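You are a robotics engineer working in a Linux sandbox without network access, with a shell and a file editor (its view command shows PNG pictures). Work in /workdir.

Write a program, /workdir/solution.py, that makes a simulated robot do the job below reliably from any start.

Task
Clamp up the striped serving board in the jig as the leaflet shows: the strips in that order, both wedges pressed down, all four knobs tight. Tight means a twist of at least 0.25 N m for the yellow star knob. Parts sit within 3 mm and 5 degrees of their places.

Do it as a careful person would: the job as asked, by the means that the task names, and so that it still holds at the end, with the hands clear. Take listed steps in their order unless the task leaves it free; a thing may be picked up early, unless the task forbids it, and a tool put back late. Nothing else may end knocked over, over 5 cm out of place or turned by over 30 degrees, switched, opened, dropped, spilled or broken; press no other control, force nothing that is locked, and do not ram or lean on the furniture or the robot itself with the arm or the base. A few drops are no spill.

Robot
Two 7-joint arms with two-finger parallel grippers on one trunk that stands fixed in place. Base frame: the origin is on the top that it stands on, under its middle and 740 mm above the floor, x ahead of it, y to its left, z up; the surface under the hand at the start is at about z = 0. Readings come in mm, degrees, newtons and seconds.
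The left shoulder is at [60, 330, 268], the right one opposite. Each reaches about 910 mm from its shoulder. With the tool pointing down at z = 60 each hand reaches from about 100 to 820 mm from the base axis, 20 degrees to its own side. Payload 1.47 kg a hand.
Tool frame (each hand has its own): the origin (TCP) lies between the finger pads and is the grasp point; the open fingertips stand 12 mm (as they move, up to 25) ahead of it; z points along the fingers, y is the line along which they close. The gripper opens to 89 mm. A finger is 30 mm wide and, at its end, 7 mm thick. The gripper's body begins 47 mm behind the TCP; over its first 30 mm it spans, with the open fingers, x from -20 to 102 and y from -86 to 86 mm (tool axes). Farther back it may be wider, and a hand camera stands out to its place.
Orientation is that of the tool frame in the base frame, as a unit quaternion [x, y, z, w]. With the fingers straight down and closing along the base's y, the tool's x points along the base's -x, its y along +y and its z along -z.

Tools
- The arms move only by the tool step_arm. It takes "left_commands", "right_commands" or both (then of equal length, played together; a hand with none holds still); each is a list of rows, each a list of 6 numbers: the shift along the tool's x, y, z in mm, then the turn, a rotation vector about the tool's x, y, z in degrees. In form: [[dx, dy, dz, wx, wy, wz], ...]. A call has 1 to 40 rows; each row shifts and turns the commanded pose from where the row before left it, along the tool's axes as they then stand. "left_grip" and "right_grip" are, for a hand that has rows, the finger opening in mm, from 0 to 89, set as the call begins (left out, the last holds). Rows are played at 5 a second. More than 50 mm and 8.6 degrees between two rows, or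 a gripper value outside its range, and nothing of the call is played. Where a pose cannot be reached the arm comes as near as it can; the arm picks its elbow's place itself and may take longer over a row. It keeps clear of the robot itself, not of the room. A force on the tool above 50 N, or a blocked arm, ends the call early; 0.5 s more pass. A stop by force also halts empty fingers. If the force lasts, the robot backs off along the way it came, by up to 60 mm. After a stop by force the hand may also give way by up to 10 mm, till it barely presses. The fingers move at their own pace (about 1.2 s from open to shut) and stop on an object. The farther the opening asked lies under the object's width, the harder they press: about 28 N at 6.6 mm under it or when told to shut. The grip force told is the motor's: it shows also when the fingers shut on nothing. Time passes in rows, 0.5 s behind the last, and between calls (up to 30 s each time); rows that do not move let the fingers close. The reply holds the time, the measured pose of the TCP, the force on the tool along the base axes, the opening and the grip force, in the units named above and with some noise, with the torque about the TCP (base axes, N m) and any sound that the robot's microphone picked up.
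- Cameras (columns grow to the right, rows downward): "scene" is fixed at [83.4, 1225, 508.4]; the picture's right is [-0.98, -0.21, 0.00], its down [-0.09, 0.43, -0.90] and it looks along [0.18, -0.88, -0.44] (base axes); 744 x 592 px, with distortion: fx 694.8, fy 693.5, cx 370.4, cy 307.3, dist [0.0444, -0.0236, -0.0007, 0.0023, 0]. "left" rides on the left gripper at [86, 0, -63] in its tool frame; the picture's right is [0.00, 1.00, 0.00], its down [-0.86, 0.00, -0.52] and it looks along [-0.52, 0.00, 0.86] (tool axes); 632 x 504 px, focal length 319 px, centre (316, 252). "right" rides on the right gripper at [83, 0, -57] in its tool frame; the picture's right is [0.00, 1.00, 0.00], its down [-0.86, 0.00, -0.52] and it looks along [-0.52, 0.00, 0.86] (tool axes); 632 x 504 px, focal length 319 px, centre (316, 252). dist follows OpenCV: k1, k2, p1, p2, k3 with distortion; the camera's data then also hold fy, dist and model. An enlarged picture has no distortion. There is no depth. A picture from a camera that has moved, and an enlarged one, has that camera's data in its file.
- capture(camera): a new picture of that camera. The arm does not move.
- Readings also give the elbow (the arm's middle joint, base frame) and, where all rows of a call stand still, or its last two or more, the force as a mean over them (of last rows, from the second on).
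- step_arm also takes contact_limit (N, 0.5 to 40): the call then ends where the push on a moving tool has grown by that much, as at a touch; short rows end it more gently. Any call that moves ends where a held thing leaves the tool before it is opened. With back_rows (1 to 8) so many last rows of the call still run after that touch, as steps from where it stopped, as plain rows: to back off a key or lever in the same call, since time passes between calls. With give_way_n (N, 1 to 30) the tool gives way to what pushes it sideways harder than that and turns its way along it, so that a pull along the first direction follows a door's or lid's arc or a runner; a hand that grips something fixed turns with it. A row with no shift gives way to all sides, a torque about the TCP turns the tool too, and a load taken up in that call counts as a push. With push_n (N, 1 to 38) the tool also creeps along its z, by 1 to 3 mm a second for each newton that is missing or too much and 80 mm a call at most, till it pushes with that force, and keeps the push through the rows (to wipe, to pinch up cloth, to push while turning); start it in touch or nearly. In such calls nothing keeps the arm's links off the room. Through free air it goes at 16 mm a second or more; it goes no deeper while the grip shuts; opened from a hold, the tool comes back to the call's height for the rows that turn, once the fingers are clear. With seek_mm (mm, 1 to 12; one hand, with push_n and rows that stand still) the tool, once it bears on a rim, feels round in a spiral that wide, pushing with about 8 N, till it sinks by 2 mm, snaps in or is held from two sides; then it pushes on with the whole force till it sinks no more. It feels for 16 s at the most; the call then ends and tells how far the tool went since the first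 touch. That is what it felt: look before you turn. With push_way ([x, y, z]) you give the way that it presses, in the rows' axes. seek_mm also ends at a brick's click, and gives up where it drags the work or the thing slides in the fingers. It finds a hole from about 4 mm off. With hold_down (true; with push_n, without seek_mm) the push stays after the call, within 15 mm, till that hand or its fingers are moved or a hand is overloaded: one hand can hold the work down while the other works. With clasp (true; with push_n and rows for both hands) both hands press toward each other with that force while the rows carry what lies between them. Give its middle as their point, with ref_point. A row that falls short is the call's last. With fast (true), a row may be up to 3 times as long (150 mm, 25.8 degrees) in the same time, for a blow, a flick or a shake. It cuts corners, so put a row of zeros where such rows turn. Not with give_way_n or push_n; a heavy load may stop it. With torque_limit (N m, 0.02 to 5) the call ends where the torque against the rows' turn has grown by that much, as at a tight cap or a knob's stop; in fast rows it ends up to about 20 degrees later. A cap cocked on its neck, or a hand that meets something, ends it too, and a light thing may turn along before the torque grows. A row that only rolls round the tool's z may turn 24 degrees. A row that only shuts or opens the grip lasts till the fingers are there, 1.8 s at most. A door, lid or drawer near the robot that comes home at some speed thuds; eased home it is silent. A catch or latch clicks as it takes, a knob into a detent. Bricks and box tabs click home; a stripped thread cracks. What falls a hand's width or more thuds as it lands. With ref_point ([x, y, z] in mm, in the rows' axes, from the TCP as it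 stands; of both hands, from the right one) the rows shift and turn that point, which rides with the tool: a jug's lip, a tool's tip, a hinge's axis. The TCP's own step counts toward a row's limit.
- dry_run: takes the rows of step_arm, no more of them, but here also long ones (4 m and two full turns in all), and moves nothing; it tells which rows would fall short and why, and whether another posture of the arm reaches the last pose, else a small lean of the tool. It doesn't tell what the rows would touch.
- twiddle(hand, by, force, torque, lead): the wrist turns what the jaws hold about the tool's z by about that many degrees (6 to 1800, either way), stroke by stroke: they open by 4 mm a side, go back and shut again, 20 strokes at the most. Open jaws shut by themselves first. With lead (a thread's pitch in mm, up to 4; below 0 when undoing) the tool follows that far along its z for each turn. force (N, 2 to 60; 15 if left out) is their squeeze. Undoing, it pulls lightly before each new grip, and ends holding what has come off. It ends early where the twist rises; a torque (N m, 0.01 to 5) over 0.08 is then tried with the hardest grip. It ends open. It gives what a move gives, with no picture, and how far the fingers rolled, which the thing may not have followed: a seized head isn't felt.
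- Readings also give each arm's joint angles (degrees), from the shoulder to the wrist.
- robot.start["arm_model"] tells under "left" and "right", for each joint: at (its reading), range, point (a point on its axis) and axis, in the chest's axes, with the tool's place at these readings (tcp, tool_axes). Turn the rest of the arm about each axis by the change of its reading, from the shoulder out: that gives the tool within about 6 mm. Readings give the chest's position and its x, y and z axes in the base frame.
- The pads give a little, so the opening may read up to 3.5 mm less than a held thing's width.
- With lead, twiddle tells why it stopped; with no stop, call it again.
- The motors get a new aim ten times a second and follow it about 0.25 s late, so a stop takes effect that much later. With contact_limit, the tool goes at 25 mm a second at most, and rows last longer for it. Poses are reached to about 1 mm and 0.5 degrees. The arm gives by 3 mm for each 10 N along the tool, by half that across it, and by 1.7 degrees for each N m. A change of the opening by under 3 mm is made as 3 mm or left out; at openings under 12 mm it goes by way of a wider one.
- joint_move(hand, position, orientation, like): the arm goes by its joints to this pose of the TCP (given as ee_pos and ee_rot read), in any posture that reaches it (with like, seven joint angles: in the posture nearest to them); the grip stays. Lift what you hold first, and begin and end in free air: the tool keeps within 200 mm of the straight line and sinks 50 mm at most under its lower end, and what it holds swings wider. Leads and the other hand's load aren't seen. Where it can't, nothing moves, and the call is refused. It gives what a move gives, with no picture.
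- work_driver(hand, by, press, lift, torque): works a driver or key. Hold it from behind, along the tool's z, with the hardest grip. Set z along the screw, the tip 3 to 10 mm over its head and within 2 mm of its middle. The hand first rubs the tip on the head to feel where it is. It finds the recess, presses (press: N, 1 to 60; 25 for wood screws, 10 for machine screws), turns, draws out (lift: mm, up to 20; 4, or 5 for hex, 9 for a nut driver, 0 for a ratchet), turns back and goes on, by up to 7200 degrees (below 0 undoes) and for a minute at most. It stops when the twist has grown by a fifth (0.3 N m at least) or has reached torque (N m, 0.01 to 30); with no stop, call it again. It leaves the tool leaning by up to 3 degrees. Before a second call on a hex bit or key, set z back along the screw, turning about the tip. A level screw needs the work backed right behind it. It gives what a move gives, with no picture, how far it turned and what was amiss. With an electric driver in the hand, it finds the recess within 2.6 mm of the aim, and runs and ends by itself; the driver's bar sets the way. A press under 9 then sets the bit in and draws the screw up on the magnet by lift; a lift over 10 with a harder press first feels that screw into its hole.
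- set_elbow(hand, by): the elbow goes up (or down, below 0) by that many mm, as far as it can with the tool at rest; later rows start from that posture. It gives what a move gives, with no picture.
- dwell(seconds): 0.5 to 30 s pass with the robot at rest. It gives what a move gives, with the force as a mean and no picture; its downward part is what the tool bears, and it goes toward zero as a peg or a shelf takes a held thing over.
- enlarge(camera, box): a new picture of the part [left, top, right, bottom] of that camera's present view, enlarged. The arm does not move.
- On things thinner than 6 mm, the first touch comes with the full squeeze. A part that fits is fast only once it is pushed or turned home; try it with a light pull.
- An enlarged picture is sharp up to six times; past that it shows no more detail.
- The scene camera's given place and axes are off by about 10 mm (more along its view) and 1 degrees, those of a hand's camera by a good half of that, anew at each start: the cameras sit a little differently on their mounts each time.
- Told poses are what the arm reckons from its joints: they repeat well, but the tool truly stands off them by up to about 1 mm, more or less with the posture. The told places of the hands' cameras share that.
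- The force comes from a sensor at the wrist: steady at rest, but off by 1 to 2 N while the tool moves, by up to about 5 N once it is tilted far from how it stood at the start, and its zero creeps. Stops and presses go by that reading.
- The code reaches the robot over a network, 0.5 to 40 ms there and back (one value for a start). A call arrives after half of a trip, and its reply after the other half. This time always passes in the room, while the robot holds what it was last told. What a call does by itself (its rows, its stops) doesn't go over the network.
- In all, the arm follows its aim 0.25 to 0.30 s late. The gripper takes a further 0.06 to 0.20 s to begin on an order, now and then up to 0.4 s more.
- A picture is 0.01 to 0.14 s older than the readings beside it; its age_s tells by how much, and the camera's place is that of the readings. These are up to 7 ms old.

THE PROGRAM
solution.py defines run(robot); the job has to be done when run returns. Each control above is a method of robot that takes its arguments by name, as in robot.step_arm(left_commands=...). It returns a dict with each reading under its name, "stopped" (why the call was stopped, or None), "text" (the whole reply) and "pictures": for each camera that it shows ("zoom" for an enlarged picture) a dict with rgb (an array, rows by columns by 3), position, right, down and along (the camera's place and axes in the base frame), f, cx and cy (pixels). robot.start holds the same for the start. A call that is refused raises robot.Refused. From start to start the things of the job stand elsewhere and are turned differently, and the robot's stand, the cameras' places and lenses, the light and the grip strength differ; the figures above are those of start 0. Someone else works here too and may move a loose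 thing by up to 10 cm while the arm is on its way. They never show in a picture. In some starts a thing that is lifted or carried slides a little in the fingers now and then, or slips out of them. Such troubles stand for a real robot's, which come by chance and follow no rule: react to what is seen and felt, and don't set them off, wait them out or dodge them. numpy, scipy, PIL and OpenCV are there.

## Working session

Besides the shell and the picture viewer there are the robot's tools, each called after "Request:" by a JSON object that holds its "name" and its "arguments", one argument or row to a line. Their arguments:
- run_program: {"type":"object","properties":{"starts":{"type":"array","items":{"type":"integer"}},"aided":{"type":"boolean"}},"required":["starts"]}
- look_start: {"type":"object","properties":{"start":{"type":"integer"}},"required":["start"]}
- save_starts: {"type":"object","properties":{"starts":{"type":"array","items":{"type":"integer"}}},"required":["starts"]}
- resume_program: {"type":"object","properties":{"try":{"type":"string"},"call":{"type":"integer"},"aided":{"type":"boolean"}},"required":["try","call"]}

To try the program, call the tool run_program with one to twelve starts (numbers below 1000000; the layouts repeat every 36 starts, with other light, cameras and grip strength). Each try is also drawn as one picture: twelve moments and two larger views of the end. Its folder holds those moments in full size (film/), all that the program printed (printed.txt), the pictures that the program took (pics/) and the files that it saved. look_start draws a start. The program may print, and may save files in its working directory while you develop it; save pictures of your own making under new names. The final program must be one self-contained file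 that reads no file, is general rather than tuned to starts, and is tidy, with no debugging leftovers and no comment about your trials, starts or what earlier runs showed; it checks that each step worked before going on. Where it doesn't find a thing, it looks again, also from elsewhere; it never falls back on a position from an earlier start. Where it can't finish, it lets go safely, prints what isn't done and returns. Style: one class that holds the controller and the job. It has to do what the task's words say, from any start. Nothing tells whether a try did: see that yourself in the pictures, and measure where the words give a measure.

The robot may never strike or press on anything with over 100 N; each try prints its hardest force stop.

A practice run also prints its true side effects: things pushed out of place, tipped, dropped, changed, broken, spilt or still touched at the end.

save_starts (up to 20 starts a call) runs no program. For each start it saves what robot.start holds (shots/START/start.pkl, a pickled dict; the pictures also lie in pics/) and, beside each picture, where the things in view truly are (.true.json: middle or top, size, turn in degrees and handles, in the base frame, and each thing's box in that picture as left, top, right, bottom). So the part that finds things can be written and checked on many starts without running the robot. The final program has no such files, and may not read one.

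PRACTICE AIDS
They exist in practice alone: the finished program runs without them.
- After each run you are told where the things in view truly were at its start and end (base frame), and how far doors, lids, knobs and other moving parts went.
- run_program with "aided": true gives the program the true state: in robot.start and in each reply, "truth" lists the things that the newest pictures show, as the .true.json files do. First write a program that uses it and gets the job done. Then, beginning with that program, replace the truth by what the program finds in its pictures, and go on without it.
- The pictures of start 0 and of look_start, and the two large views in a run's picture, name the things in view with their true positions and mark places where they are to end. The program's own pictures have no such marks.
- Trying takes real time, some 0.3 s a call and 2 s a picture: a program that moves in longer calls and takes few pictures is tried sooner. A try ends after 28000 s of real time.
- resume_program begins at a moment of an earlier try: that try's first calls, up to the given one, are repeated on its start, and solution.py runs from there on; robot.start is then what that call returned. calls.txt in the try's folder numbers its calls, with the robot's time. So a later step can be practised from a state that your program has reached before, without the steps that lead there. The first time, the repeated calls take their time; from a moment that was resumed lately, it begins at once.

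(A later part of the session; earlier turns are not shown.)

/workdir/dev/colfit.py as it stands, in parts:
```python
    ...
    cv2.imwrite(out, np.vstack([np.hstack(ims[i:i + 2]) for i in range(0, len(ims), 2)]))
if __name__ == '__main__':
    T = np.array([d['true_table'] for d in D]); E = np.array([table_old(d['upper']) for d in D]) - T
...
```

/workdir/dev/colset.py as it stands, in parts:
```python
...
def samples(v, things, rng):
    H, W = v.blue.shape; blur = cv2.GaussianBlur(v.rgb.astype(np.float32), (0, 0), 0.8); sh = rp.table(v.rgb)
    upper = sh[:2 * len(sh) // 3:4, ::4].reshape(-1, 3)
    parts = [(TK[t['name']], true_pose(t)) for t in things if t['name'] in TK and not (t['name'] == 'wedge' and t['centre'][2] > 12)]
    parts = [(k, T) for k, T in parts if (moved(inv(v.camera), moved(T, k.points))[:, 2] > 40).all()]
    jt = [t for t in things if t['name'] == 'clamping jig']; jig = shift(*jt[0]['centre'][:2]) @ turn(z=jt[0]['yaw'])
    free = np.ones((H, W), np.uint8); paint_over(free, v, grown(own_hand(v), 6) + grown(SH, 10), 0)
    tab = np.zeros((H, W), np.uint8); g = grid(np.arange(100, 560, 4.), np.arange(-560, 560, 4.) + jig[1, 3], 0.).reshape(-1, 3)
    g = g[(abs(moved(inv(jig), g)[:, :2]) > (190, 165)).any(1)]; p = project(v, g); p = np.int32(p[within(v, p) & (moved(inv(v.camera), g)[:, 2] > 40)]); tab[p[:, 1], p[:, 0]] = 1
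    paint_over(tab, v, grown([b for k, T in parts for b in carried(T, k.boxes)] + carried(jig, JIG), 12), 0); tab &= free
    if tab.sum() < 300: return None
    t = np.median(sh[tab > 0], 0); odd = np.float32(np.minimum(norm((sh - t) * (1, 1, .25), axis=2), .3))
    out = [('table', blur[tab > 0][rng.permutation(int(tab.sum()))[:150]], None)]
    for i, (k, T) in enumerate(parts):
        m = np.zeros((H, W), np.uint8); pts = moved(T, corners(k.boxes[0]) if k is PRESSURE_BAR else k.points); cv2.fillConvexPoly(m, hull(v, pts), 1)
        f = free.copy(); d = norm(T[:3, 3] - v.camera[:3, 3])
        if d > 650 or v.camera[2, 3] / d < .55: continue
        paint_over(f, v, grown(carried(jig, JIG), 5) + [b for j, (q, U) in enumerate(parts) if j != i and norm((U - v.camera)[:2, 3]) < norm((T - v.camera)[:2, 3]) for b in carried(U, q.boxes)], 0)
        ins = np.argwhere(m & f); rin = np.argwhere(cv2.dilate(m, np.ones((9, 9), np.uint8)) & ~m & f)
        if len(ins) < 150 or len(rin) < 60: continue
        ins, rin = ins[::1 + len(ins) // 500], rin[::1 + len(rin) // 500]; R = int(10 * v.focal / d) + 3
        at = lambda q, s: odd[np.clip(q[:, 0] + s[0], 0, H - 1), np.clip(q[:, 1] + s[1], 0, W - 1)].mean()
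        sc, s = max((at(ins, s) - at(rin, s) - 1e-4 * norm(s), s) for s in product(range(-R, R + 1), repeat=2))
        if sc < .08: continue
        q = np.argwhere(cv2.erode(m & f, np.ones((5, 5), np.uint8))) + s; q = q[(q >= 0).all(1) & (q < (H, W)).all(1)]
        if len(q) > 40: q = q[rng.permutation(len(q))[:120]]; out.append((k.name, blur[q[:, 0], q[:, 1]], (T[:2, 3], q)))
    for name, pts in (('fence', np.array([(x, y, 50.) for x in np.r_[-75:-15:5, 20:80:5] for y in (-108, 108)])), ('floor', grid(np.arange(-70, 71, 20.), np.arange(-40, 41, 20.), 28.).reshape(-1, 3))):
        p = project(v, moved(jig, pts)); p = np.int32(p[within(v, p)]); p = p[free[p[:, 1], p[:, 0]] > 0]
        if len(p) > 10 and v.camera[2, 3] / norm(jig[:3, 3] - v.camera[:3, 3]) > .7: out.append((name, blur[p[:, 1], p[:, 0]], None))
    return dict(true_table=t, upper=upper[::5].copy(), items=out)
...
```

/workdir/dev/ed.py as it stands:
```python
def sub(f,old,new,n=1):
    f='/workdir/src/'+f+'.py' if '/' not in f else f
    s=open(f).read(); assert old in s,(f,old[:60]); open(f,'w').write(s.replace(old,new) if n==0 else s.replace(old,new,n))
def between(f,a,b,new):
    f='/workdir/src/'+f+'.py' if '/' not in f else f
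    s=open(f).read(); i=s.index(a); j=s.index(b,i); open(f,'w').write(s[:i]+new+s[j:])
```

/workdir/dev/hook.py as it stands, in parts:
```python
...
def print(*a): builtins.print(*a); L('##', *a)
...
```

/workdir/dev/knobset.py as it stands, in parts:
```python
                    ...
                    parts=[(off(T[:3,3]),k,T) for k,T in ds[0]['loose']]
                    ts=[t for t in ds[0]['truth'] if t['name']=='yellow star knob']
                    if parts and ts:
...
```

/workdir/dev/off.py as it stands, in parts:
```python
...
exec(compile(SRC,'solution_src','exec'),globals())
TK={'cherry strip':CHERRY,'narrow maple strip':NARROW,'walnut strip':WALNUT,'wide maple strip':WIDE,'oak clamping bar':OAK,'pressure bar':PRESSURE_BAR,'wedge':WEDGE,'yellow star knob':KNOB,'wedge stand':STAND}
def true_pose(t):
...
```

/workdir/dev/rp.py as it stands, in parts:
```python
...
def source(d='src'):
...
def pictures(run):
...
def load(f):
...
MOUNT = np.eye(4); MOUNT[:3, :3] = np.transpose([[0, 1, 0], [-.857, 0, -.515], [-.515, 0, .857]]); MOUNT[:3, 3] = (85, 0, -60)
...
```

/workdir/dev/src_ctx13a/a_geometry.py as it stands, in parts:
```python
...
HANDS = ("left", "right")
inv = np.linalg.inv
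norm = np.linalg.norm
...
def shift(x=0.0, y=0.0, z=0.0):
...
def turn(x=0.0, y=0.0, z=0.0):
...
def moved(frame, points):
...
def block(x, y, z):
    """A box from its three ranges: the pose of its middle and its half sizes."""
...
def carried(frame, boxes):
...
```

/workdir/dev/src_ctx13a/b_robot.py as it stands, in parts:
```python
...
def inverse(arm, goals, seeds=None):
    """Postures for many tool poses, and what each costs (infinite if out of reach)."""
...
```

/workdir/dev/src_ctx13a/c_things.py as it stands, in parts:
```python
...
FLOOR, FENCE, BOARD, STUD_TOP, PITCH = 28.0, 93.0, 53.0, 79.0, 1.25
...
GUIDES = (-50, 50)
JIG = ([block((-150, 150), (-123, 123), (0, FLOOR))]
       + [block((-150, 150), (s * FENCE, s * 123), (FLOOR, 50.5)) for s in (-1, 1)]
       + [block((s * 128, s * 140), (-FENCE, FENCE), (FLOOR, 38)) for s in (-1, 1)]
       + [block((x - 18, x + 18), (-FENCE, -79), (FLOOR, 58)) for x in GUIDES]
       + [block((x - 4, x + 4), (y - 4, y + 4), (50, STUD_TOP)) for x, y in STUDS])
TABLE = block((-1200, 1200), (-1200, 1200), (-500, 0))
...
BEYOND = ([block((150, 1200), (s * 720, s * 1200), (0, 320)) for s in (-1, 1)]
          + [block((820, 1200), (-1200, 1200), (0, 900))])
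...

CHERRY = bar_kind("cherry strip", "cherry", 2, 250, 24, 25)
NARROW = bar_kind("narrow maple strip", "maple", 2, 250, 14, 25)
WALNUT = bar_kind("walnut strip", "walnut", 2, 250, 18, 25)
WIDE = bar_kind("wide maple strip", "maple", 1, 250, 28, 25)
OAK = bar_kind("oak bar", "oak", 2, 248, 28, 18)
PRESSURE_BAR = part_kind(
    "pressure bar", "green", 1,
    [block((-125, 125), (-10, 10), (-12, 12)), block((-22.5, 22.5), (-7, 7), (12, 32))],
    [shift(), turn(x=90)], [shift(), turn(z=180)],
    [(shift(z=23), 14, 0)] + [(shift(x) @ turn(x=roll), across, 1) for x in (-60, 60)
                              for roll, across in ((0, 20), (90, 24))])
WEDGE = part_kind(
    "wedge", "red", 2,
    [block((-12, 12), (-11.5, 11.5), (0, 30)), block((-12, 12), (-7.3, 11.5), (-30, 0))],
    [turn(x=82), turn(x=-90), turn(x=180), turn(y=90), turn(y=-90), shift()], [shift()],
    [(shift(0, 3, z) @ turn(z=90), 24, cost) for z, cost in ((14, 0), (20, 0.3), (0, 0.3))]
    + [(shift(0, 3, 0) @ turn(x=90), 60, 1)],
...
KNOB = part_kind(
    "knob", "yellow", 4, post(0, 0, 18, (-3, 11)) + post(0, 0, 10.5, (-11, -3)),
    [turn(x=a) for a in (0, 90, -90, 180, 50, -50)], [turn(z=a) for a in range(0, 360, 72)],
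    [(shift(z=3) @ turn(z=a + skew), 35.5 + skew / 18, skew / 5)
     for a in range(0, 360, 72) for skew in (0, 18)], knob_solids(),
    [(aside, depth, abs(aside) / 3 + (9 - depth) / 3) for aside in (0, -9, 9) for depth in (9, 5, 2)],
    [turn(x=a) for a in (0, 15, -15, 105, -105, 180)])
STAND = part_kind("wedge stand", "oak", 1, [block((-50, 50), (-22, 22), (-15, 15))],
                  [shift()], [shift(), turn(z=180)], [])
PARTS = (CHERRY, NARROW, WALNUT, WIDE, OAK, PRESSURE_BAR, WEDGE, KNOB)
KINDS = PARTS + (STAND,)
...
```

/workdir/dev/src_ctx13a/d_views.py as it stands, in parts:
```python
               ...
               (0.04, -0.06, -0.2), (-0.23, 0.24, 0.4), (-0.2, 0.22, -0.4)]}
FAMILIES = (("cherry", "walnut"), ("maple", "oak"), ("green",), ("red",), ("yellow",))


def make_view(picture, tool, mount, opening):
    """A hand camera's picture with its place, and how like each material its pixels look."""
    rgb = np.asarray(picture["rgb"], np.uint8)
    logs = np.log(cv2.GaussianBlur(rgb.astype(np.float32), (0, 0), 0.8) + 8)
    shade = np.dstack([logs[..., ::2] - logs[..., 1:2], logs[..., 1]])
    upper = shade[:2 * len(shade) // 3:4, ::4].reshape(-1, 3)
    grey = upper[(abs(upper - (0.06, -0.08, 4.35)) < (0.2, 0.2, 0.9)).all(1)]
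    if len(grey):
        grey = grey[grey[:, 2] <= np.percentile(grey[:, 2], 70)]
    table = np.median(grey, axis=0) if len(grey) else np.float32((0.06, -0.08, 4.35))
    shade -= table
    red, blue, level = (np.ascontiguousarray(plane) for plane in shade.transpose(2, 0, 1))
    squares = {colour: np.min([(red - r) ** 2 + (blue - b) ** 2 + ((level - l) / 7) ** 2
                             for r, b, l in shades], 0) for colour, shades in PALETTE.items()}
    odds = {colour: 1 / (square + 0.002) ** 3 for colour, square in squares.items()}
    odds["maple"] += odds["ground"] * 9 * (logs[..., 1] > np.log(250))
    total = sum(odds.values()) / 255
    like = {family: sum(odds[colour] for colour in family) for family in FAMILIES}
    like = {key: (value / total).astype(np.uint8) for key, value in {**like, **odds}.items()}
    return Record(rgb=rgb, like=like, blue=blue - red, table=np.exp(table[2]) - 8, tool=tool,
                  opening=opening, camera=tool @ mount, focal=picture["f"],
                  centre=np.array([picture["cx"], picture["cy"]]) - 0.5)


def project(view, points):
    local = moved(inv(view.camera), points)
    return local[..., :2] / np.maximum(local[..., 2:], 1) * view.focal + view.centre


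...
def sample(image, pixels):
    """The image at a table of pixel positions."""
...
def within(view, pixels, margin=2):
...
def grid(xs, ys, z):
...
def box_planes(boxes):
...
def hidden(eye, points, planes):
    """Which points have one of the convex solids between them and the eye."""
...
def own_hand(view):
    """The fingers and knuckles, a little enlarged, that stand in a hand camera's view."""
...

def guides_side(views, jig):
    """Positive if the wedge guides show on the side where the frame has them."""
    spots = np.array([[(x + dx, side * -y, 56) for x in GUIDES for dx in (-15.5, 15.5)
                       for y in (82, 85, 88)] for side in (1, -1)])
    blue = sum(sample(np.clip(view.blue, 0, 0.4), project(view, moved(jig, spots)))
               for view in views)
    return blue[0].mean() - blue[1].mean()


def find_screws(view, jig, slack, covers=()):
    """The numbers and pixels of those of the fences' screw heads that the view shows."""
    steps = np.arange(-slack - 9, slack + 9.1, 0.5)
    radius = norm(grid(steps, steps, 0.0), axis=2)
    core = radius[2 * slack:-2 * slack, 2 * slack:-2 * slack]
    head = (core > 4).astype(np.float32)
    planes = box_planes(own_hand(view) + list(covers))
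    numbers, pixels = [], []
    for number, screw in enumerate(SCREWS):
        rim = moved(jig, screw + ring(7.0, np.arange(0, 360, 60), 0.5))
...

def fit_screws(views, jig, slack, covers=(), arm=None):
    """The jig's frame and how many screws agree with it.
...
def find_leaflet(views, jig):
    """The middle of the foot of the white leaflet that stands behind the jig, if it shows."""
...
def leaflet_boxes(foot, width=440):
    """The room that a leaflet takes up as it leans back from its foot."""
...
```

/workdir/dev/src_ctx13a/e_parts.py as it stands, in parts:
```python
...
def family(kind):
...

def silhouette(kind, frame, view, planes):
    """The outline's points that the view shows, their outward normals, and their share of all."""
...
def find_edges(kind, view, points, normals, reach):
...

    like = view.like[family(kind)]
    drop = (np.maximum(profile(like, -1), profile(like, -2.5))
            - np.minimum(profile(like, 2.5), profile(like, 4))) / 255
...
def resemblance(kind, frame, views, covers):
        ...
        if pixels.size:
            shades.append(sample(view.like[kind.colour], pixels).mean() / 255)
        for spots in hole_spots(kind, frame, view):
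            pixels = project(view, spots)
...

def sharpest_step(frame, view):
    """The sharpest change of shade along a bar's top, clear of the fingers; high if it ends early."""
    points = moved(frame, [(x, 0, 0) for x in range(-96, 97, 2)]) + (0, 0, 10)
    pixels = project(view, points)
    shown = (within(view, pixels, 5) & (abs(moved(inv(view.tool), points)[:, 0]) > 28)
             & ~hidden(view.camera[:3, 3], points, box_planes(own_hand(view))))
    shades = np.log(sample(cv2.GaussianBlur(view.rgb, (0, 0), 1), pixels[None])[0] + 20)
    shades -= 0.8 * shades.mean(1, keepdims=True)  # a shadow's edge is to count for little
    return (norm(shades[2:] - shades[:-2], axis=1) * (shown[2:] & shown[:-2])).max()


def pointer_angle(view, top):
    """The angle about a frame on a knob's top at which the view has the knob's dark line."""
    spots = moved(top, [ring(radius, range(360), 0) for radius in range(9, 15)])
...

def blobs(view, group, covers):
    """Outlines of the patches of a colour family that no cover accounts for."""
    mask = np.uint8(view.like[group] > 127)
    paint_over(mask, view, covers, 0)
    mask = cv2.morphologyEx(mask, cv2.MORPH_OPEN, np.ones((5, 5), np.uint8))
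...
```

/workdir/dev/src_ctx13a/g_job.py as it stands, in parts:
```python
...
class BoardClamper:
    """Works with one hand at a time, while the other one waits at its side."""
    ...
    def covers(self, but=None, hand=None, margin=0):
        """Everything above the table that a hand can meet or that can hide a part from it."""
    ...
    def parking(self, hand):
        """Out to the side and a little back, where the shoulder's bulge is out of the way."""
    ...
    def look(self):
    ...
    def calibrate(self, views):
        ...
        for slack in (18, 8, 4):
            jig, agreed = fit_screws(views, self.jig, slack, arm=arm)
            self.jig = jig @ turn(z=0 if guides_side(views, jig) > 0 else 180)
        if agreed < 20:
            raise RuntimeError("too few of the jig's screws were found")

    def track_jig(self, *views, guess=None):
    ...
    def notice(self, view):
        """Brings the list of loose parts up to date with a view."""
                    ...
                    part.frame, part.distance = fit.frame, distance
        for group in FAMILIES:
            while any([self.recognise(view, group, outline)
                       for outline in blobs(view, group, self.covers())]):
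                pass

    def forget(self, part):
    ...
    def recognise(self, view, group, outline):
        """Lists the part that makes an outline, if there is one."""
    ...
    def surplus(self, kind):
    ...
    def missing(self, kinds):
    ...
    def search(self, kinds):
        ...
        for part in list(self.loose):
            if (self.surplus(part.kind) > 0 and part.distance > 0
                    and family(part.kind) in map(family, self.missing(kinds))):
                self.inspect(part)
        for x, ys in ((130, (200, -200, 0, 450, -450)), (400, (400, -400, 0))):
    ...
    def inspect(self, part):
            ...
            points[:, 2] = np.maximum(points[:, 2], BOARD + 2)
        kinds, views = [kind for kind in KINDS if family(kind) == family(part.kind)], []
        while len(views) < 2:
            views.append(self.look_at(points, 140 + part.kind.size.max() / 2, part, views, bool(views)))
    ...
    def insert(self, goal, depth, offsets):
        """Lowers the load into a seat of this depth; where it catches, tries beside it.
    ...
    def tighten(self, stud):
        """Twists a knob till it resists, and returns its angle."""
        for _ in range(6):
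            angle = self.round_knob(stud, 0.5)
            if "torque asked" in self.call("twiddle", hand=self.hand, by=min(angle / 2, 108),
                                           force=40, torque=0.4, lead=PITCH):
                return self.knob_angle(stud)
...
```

```bash
cd /workdir/runs/044_start129/pics; python3 ../../../dev/mont.py /tmp/a.png 5 0.6 1011_left.png 1027_left.png 1087_left.png 1094_left.png 1160_left.png 1167_left.png 1240_left.png 1250_left.png 1314_left.png 1324_left.png 1387_left.png 1429_left.png 1490_left.png 1503_left.png 1048_right.png 1114_right.png 1188_right.png 1272_right.png 1346_right.png 1538_right.png; cd ../../044_start122/pics;  python3 ../../../dev/mont.py /tmp/b.png 4 0.6 985_right.png 991_right.png 1035_right.png 1041_right.png 1054_right.png 1060_right.png 1073_right.png 1079_right.png 1093_right.png 1099_right.png 1112_right.png 1118_right.png; sed -n 930,1000p ../../044_start129/calls.txt | tr '\n' ';'
```

```text
930 1608.8 s joint_move;931 1610.0 s step_arm;932 1613.8 s step_arm;933 1615.9 s step_arm;934 1617.5 s step_arm;935 1619.3 s step_arm;936 1621.1 s joint_move;937 1622.7 s joint_move;938 1624.3 s joint_move;939 1626.7 s joint_move;940 1628.2 s joint_move;941 1630.4 s joint_move;942 1631.9 s joint_move;943 1632.9 s dwell;944 1632.9 s capture;945 1633.7 s step_arm;946 1635.7 s step_arm;947 1639.3 s step_arm;948 1647.0 s twiddle;949 1648.6 s step_arm;950 1649.5 s step_arm;951 1659.2 s twiddle;952 1660.8 s step_arm;953 1661.8 s step_arm;954 1680.6 s twiddle;955 1682.0 s step_arm;956 1683.0 s step_arm;957 1696.0 s twiddle;958 1697.4 s step_arm;959 1698.4 s dwell;960 1698.4 s capture;961 1700.4 s joint_move;962 1701.5 s dwell;963 1701.5 s capture;964 1702.7 s step_arm;965 1703.8 s step_arm;966 1707.4 s step_arm;967 1720.9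 s twiddle;968 1722.2 s step_arm;969 1723.2 s dwell;970 1723.3 s capture;971 1725.6 s joint_move;972 1728.0 s joint_move;973 1729.5 s joint_move;974 1731.2 s joint_move;975 1732.8 s joint_move;976 1734.8 s joint_move;977 1736.4 s joint_move;978 1738.6 s step_arm;979 1739.6 s dwell;980 1739.6 s capture;981 1741.2 s joint_move;982 1743.2 s step_arm;983 1744.2 s dwell;984 1744.2 s capture;985 1745.9 s joint_move;986 1747.5 s step_arm;987 1748.6 s step_arm;988 1752.4 s step_arm;989 1762.4 s twiddle;990 1764.0 s step_arm;991 1765.0 s step_arm;992 1782.1 s twiddle;993 1783.5 s step_arm;994 1784.5 s dwell;995 1784.5 s capture;996 1787.0 s joint_move;997 1788.0 s dwell;998 1788.0 s capture;999 1789.2 s step_arm;1000 1790.3 s step_arm;
```

View /tmp/a.png

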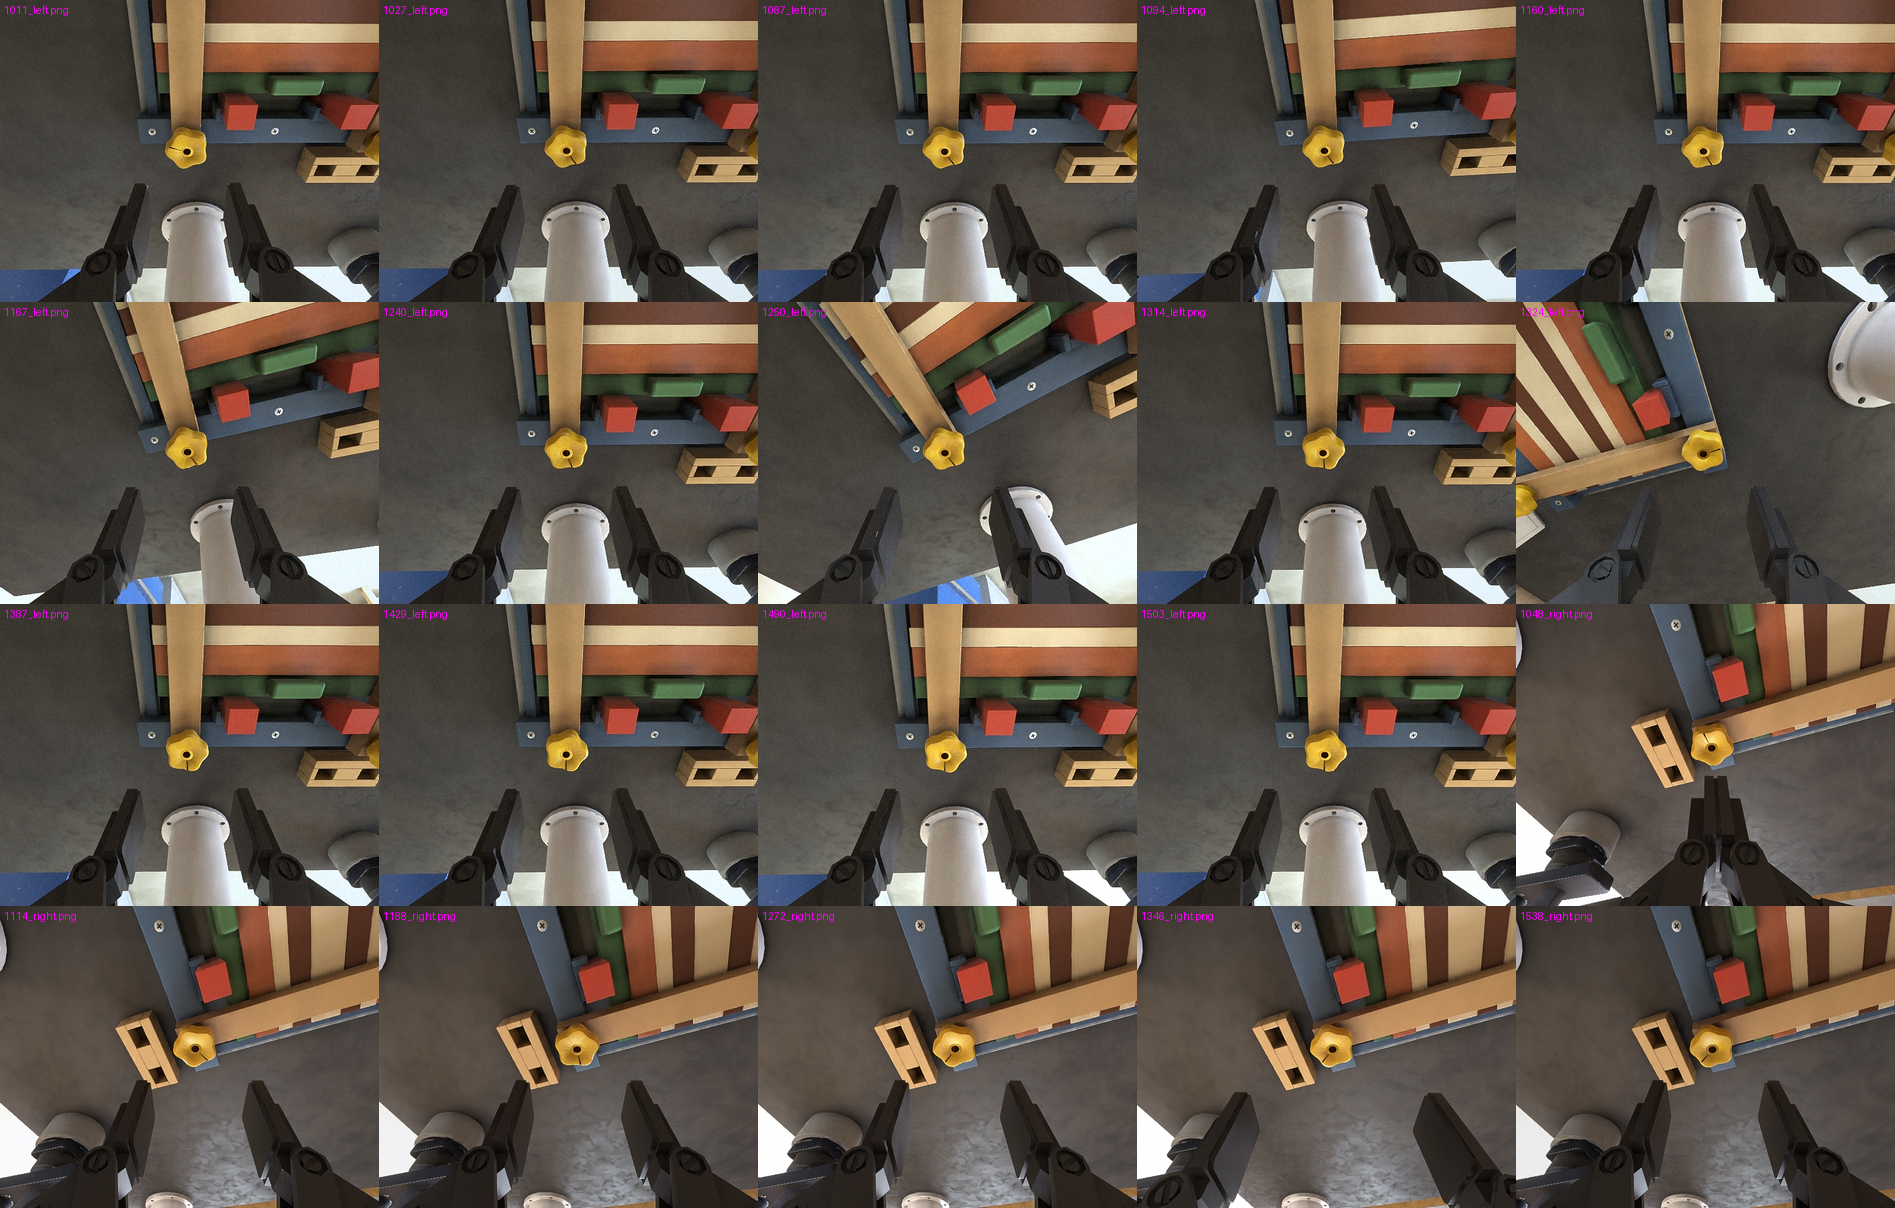

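View /tmp/b.png

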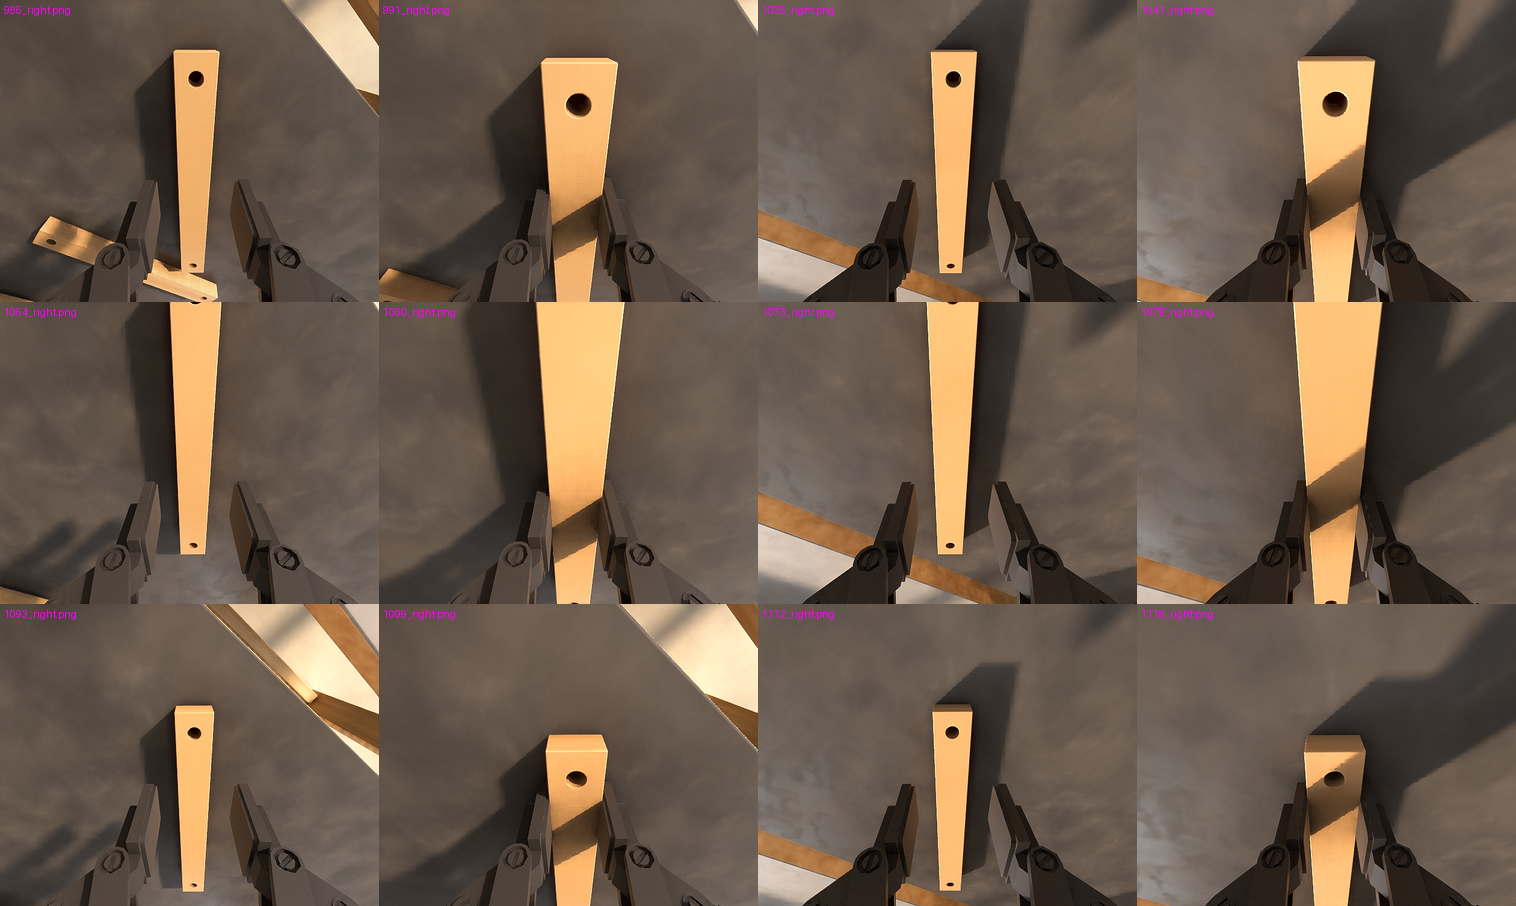

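```bash
cd /workdir; grep -h " twid " runs/04[03]_*/log.txt runs/03[78]_*/log.txt | sed 's/.* q \[[^]]*\] //' | sed 's/[0-9.-]\+/N/g' | sort | uniq -c | sort -rn | head; echo; grep -h " twid " runs/043_start112/log.txt | sed 's/.*{.by.: \([0-9.]*\).* T\([^ ]*\) o \([^ ]*\) q \[[^]]*\] /\1 T\2 /' | cut -c1-330 | head -30; grep -n "def sub\|def between" -A8 dev/ed.py; cat dev/st.py; cat dev/t_take.py | head -40
```

```text
    276 the twist at the wrist rose to the torque asked for fingers rolled: N | strokes: N
    142  fingers rolled: N | strokes: N
      8 the twist at the wrist rose to the torque asked for head pan, tilt: [N, N] | fingers rolled: N | strokes: N
      3  head pan, tilt: [N, N] | fingers rolled: N | strokes: N

108 T0.06,0.05,0.02  fingers rolled: 108.0 | strokes: 2
108 T0.06,0.03,0.02  fingers rolled: 108.0 | strokes: 2
108 T0.09,0.05,0.02 the twist at the wrist rose to the torque asked for fingers rolled: 1.0 | strokes: 2
108 T0.05,0.00,0.02 the twist at the wrist rose to the torque asked for fingers rolled: 1.0 | strokes: 2
108 T0.09,0.08,0.02  fingers rolled: 108.0 | strokes: 2
108 T0.04,0.04,0.02 the twist at the wrist rose to the torque asked for fingers rolled: 62.0 | strokes: 3
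108 T0.06,-0.05,0.02 the twist at the wrist rose to the torque asked for fingers rolled: 21.0 | strokes: 2
108 T0.03,0.04,0.02  fingers rolled: 108.0 | strokes: 2
108 T-0.02,0.08,0.01 the twist at the wrist rose to the torque asked for fingers rolled: 1.0 | strokes: 2
108 T0.07,-0.03,0.01 the twist at the wrist rose to the torque asked for fingers rolled: 1.0 | strokes: 2
108 T-0.04,0.05,0.01 the twist at the wrist rose to the torque asked for fingers rolled: 21.0 | strokes: 2
108 T0.07,-0.08,0.00 the twist at the wrist rose to the torque asked for fingers rolled: 21.0 | strokes: 2
108 T-0.04,0.02,0.02  fingers rolled: 108.0 | strokes: 2
108 T0.01,0.02,0.02 the twist at the wrist rose to the torque asked for fingers rolled: 62.0 | strokes: 3
108 T0.07,-0.02,-0.01 the twist at the wrist rose to the torque asked for fingers rolled: 1.0 | strokes: 2
108 T0.02,0.06,0.02  fingers rolled: 108.0 | strokes: 2
108 T0.00,0.00,0.02 the twist at the wrist rose to the torque asked for fingers rolled: 17.0 | strokes: 2
108 T0.08,-0.03,-0.01 the twist at the wrist rose to the torque asked for fingers rolled: 21.0 | strokes: 2
108 T0.00,0.04,0.02 the twist at the wrist rose to the torque asked for fingers rolled: 62.0 | strokes: 3
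108 T0.07,-0.04,0.00 the twist at the wrist rose to the torque asked for fingers rolled: 1.0 | strokes: 2
108 T-0.03,0.04,0.02 the twist at the wrist rose to the torque asked for fingers rolled: 15.0 | strokes: 2
108 T0.08,-0.03,-0.01 the twist at the wrist rose to the torque asked for fingers rolled: 20.0 | strokes: 2
1:def sub(f,old,new,n=1):
2-    f='/workdir/src/'+f+'.py' if '/' not in f else f
3-    s=open(f).read(); assert old in s,(f,old[:60]); open(f,'w').write(s.replace(old,new) if n==0 else s.replace(old,new,n))
4:def between(f,a,b,new):
5-    f='/workdir/src/'+f+'.py' if '/' not in f else f
6-    s=open(f).read(); i=s.index(a); j=s.index(b,i); open(f,'w').write(s[:i]+new+s[j:])
"""offline controller from a saved state: from_state(run, call)"""
exec(open('/workdir/dev/off.py').read())
class Fake:
    Refused=ValueError
def from_state(run,call):
    st=pickle.load(open(f'/workdir/runs/{run}/state_{call}.pkl','rb')); r=Fake(); r.start=st['start']; c=BoardClamper(r)
    for a in ('hand','jig','arms','room','knobs','setbacks'): setattr(c,a,st[a])
    for a in ('loose','placed'): setattr(c,a,[Record(**dict(p,kind=KINDS[p['kind']])) for p in st[a]])
    for h in HANDS:
        T=c.parking(h); c.state[h+'_ee_pos']=T[:3,3]; c.state[h+'_ee_rot']=Rotation.from_matrix(T[:3,:3]).as_quat(); c.state[h+'_joint angles']=inverse(c.arms[h],T)[0][0]
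    return c
"""errors of the listed pose before, and of the fit at, the last look"""
exec(open('/workdir/dev/sv.py').read().rsplit("\nif __name__",1)[0])
import re
R={}
for run in sys.argv[1:]:
    L=open(run+'/log.txt').read().split('\n')
    for i,l in enumerate(L):
        if 'LOOK take' not in l or 'fit take' not in L[i+1]: continue
        n=int(l.split()[0]); d=pickle.load(open(f'{run}/v/{n:04d}.pkl','rb'))
        m=re.match(r'\s*fit take (.*) (\d\.\d\d) (\d\.\d\d) \[(.*)\]',L[i+1]); k=[k for k in KINDS if k.name==m[1]][0]; ch=np.array(m[4].split(),float)
        C=[T for j,T in d['loose'] if KINDS[j] is k]
        if not C: continue
        T=min(C,key=lambda T:norm(T[:2,3]-d['tool'][:2,3])); tr=[true_pose(t) for t in d['truth'] if TK.get(t['name']) is k]
        tr=[t for t in tr if norm(t[:3,3]-T[:3,3])<12]
        if not tr: continue
        e0=(T[:3,3]-tr[0][:3,3])@d['tool'][:3,:3]; e1=((T@twist(ch))[:3,3]-tr[0][:3,3])@d['tool'][:3,:3]
        R.setdefault('strip' if 'strip' in k.name else k.name,[]).append(np.r_[e0[:2],e1[:2],float(m[2])])
        if max(abs(e1[0]),abs(e0[0]))>1.9: print(run[-8:],n,k.name,e0,e1,m[2])
for k,E in R.items(): E=np.array(E); print(k,len(E),'mean',E.mean(0),'sd',E.std(0))
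```

```bash
cd /workdir; python3 - <<'E'
import sys; sys.path.insert(0,'dev')
from ed import *
sub('c_things','''JIG = ([block((-150, 150), (-123, 123), (0, FLOOR))]
       + [block((-150, 150), (s * FENCE, s * 123), (FLOOR, 50.5)) for s in (-1, 1)]
       + [block((s * 128, s * 140), (-FENCE, FENCE), (FLOOR, 38)) for s in (-1, 1)]
       + [block((x - 18, x + 18), (-FENCE, -79), (FLOOR, 58)) for x in GUIDES]
''','''FENCE_BOXES = [block((-150, 150), (s * FENCE, s * 123), (FLOOR, 50.5)) for s in (-1, 1)]
GUIDE_BOXES = [block((x - 18, x + 18), (-FENCE, -79), (FLOOR, 58)) for x in GUIDES]
JIG = ([block((-150, 150), (-123, 123), (0, FLOOR))] + FENCE_BOXES
       + [block((s * 128, s * 140), (-FENCE, FENCE), (FLOOR, 38)) for s in (-1, 1)] + GUIDE_BOXES
''')
between('d_views','def guides_side','def find_screws','''def guides_share(views, jig):
    """How much of the floor that the wedge guides alone would hide in this frame shows their blue."""
    floor = moved(jig, grid(np.arange(-99, 100, 2.0), np.arange(-91, -40, 2.0), FLOOR).reshape(-1, 3))
    blue = []
    for view in views:
        eye, pixels = view.camera[:3, 3], project(view, floor)
        behind = (within(view, pixels) & hidden(eye, floor, box_planes(carried(jig, GUIDE_BOXES)))
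                  & ~hidden(eye, floor, box_planes(own_hand(view) + carried(jig, FENCE_BOXES))))
        blue += list(sample(view.blue, pixels[None])[0][behind] > 0.2)
    return sum(blue) / max(len(blue), 1)


''')
sub('g_job','''            jig, agreed = fit_screws(views, self.jig, slack, arm=arm)
            self.jig = jig @ turn(z=0 if guides_side(views, jig) > 0 else 180)
        if agreed < 20:
            raise RuntimeError("too few of the jig's screws were found")
''','''            self.jig, agreed = fit_screws(views, self.jig, slack, arm=arm)
        if agreed < 20:
            raise RuntimeError("too few of the jig's screws were found")
        lead = guides_share(views, self.jig) - guides_share(views, self.jig @ turn(z=180))
        if abs(lead) < 0.2:
            raise RuntimeError("the jig's wedge guides don't show")
        self.jig = self.jig @ turn(z=180 * (lead < 0))
''')
sub('d_views','''FAMILIES = (("cherry", "walnut"), ("maple", "oak"), ("green",), ("red",), ("yellow",))
''','''FAMILIES = (("cherry", "walnut"), ("maple", "oak"), ("green",), ("red",), ("yellow",))
# What a material can look like where the light is so strong that the picture's red is clipped.
PALER = {"cherry": ("oak",), "maple": ("ground",), "red": ("cherry", "walnut"), "yellow": ("maple", "oak")}
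''')
sub('d_views','''    """A hand camera's picture with its place, and how like each material its pixels look."""
''','''    """A hand camera's picture with its place, and how like each material its pixels look.

    The lenient likeness also counts bright pixels that have the material's paler looks.
    """
''')
between('d_views','''    total = sum(odds.values()) / 255''','''def project''','''    total, bright = sum(odds.values()) / 255, np.clip((np.float32(rgb[..., 0]) - 195) / 20, 0, 1)

    def shares(odds):
        sums = {family: sum(odds[colour] for colour in family) for family in FAMILIES}
        return {key: (value / total).astype(np.uint8) for key, value in {**sums, **odds}.items()}

    lenient = {colour: odds[colour] + bright * sum(odds[other] for other in PALER.get(colour, ()))
               for colour in odds}
    return Record(rgb=rgb, like=shares(odds), lenient=shares(lenient), blue=blue - red,
                  table=np.exp(table[2]) - 8, tool=tool, opening=opening, camera=tool @ mount,
                  focal=picture["f"], centre=np.array([picture["cx"], picture["cy"]]) - 0.5)


''')
sub('e_parts','''    like = view.like[family(kind)]
    drop =''','''    like, lenient = view.like[family(kind)], view.lenient[family(kind)]
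    inside = project(view, points - 4 * normals)[None]
    if sample(like, inside).mean() < 0.75 * sample(lenient, inside).mean():
        like = lenient
    drop =''')
sub('e_parts','''            shades.append(sample(view.like[kind.colour], pixels).mean() / 255)
''','''            plain, lenient = (sample(like[kind.colour], pixels).mean() / 255
                              for like in (view.like, view.lenient))
            shades.append(max(plain, 0.7 * lenient))
''')
between('e_parts','def sharpest_step','def pointer_angle','''def sharpest_step(frame, view):
    """The sharpest step to the ground's shade along a bar's top, clear of the fingers; high if it ends early."""
    points = moved(frame, [(x, 0, 0) for x in range(-96, 97, 2)]) + (0, 0, 10)
    pixels = project(view, points)
    shown = (within(view, pixels, 5) & (abs(moved(inv(view.tool), points)[:, 0]) > 28)
             & ~hidden(view.camera[:3, 3], points, box_planes(own_hand(view))))
    shades = np.log(sample(cv2.GaussianBlur(view.rgb, (0, 0), 1), pixels[None])[0] + 20)
    shades -= 0.8 * shades.mean(1, keepdims=True)  # a shadow's edge is to count for little
    bare = np.convolve(shown * sample(view.like["ground"], pixels[None])[0] > 127, np.ones(25), "same") > 2
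    return (norm(shades[2:] - shades[:-2], axis=1) * (shown[2:] & shown[:-2] & bare[1:-1])).max()


''')
sub('e_parts','''def blobs(view, group, covers):
    """Outlines of the patches of a colour family that no cover accounts for."""
    mask = np.uint8(view.like[group] > 127)
''','''def blobs(view, like, covers):
    """Outlines of the patches of a likeness that no cover accounts for."""
    mask = np.uint8(like > 127)
''')
sub('g_job','''        for group in FAMILIES:
            while any([self.recognise(view, group, outline)
                       for outline in blobs(view, group, self.covers())]):
                pass
''','''        for like, group in product((view.like, view.lenient), FAMILIES):
            while (like is view.like or group in map(family, self.missing(PARTS))) and any([
                    self.recognise(view, group, outline)
                    for outline in blobs(view, like[group], self.covers())]):
                pass
''')
sub('g_job','''            if (self.surplus(part.kind) > 0 and part.distance > 0
                    and family(part.kind) in map(family, self.missing(kinds))):
''','''            if (self.surplus(part.kind) > 0 and part.distance > 0
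                    and any(confusable(kind, part.kind) for kind in self.missing(kinds))):
''')
sub('g_job','''        kinds, views = [kind for kind in KINDS if family(kind) == family(part.kind)], []
''','''        kinds, views = [kind for kind in KINDS if confusable(part.kind, kind)
                        or confusable(kind, part.kind) and self.missing([kind])], []
''')
sub('e_parts','''def silhouette(''','''def confusable(kind, other):
    """Whether a part of this kind may have the other kind's colour in a picture."""
    return any(colour in family(other) for colour in (kind.colour, *PALER.get(kind.colour, ())))


def silhouette(''')
sub('g_job','''        """Twists a knob till it resists, and returns its angle."""
        for _ in range(6):
''','''        """Twists a knob till it resists, and returns its angle; weak fingers slip at the first torque."""
        for torque in [0.4] * 4 + [0.33] * 4:
''')
sub('g_job','force=40, torque=0.4, lead','force=40, torque=torque, lead')
E
cat > dev/t_survey.py <<'E'
"""Replays the survey's recognition on a run's saved pictures: t_survey.py SRC GAIN RUN..."""
import sys, time; sys.path.insert(0, '/workdir/dev')
from rp import *
np.set_printoptions(suppress=True, precision=1, linewidth=200)
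S = source(sys.argv[1]); gain = float(sys.argv[2]); globals().update({k: v for k, v in vars(S).items() if k not in ('load', 'view', 'table', '__name__')})
TK={'cherry strip':CHERRY,'narrow maple strip':NARROW,'walnut strip':WALNUT,'wide maple strip':WIDE,'oak clamping bar':OAK,'pressure bar':PRESSURE_BAR,'wedge':WEDGE,'yellow star knob':KNOB,'wedge stand':STAND}
def layout(s):
    th = []
    for d in [s % 36] + [k for k in range(1000, 1140) if k % 36 == s % 36]:
        for f in glob.glob(f'/workdir/shots/{d}/pics/*.true.json'):
            for t in json.load(open(f))['things']:
                if not any(t['name'] == u['name'] and norm(np.subtract(t['centre'], u['centre'])) < 8 for u in th): th.append(t)
    return th
class Fake: Refused = ValueError
def prepare(run, count=23):
    s = int(run.split('start')[-1]); r = Fake(); r.start = pickle.load(open(f'/workdir/shots/{s % 36}/start.pkl', 'rb')); c = BoardClamper(r); th = layout(s)
    j = [t for t in th if t['name'] == 'clamping jig'][0]; c.jig = true = shift(*j['centre'][:2]) @ turn(z=j['yaw'])
    for h in HANDS:
        T = c.parking(h); c.state[h + '_ee_pos'] = T[:3, 3]; c.state[h + '_ee_rot'] = Rotation.from_matrix(T[:3, :3]).as_quat(); c.state[h + '_joint angles'] = inverse(c.arms[h], T)[0][0]
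    V = [view(S, f) for f in pictures(run)[:count]]
    for h in HANDS:
        own = [v for v in V if v.hand == h]; arm = c.arms[h]; arm.mount = MOUNT
        for v in own: v.joints = inverse(arm, v.told)[0][0]
        for slack in (18, 8, 4): jig, agreed = fit_screws(own, true, slack, arm=arm)
        for v in own: v.camera = true @ inv(jig) @ v.camera; v.tool = true @ inv(jig) @ v.tool
    foot = find_leaflet(V, true); c.room = (leaflet_boxes(foot) if foot is not None else c.room[:1]) + carried(shift(y=true[1, 3]), BEYOND)
    return c, V, th
def brighter(v, gain):
    w = make_view(dict(rgb=np.clip(v.rgb * gain, 0, 255), f=v.focal, cx=v.centre[0] + .5, cy=v.centre[1] + .5), v.tool, inv(v.tool) @ v.camera, v.opening); w.hand = v.hand; w.name = v.name; return w
if __name__ == '__main__':
  for run in sys.argv[3:]:
    c, V, th = prepare(run); t0 = time.time(); out = []
    if gain != 1: V = [brighter(v, gain) for v in V]
    for h in HANDS:
        own = [v for v in V if v.hand == h]
        out.append('%.2f/%.2f' % (guides_share(own, c.jig), guides_share(own, c.jig @ turn(z=180))) if hasattr(S, 'guides_share') else '%.2f' % guides_side(own, c.jig))
    for v in V: c.hand = v.hand; c.notice(v)
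    parts = [t for t in th if t['name'] in TK]; near = lambda p, t: norm(p.frame[:2, 3] - t['centre'][:2]) < 15
    missed = [t['name'] for t in parts if not any(p.kind is TK[t['name']] and near(p, t) for p in c.loose)]
    false = [(p.kind.name, [t['name'] for t in parts if near(p, t)] or np.int32(p.frame[:3, 3]).tolist(), round(float(p.score), 2)) for p in c.loose if p.kind is not STAND and not any(p.kind is TK[t['name']] and near(p, t) for t in parts)]
    print(run, 'guides', *out, '%.0fs' % (time.time() - t0), 'missed', missed, 'false', false, flush=True)
E
export OMP_NUM_THREADS=1; R="044_start127 044_start128 044_start124 044_start122"; python3 dev/t_survey.py dev/src_ctx13a 1 $R > /tmp/old.txt 2>&1 & python3 dev/t_survey.py src 1 $R > /tmp/new.txt 2>&1; wait; cat /tmp/old.txt /tmp/new.txt
```

```text
044_start127 guides 1.35 1.41 21s missed ['wide maple strip'] false [('narrow maple strip', ['wide maple strip'], 0.75), ('knob', [74, -120, 10], 0.93)]
044_start128 guides 1.77 0.28 10s missed [] false [('knob', [137, 201, 10], 0.84)]
044_start124 guides 1.39 1.62 18s missed ['cherry strip'] false [('knob', [67, -143, 10], 0.83)]
044_start122 guides 0.72 1.36 24s missed ['narrow maple strip'] false [('knob', [101, -39, 11], 0.95)]
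044_start127 guides 0.82/0.01 0.81/0.00 28s missed ['wide maple strip'] false [('narrow maple strip', ['wide maple strip'], 0.75), ('knob', [74, -120, 10], 0.93)]
044_start128 guides 0.78/0.00 0.60/0.00 11s missed [] false [('knob', [137, 201, 10], 0.84)]
044_start124 guides 0.78/0.01 0.81/0.01 15s missed [] false [('knob', [67, -143, 10], 0.83)]
044_start122 guides 0.84/0.23 0.89/0.23 35s missed ['narrow maple strip'] false [('knob', [101, -39, 11], 0.95)]
```

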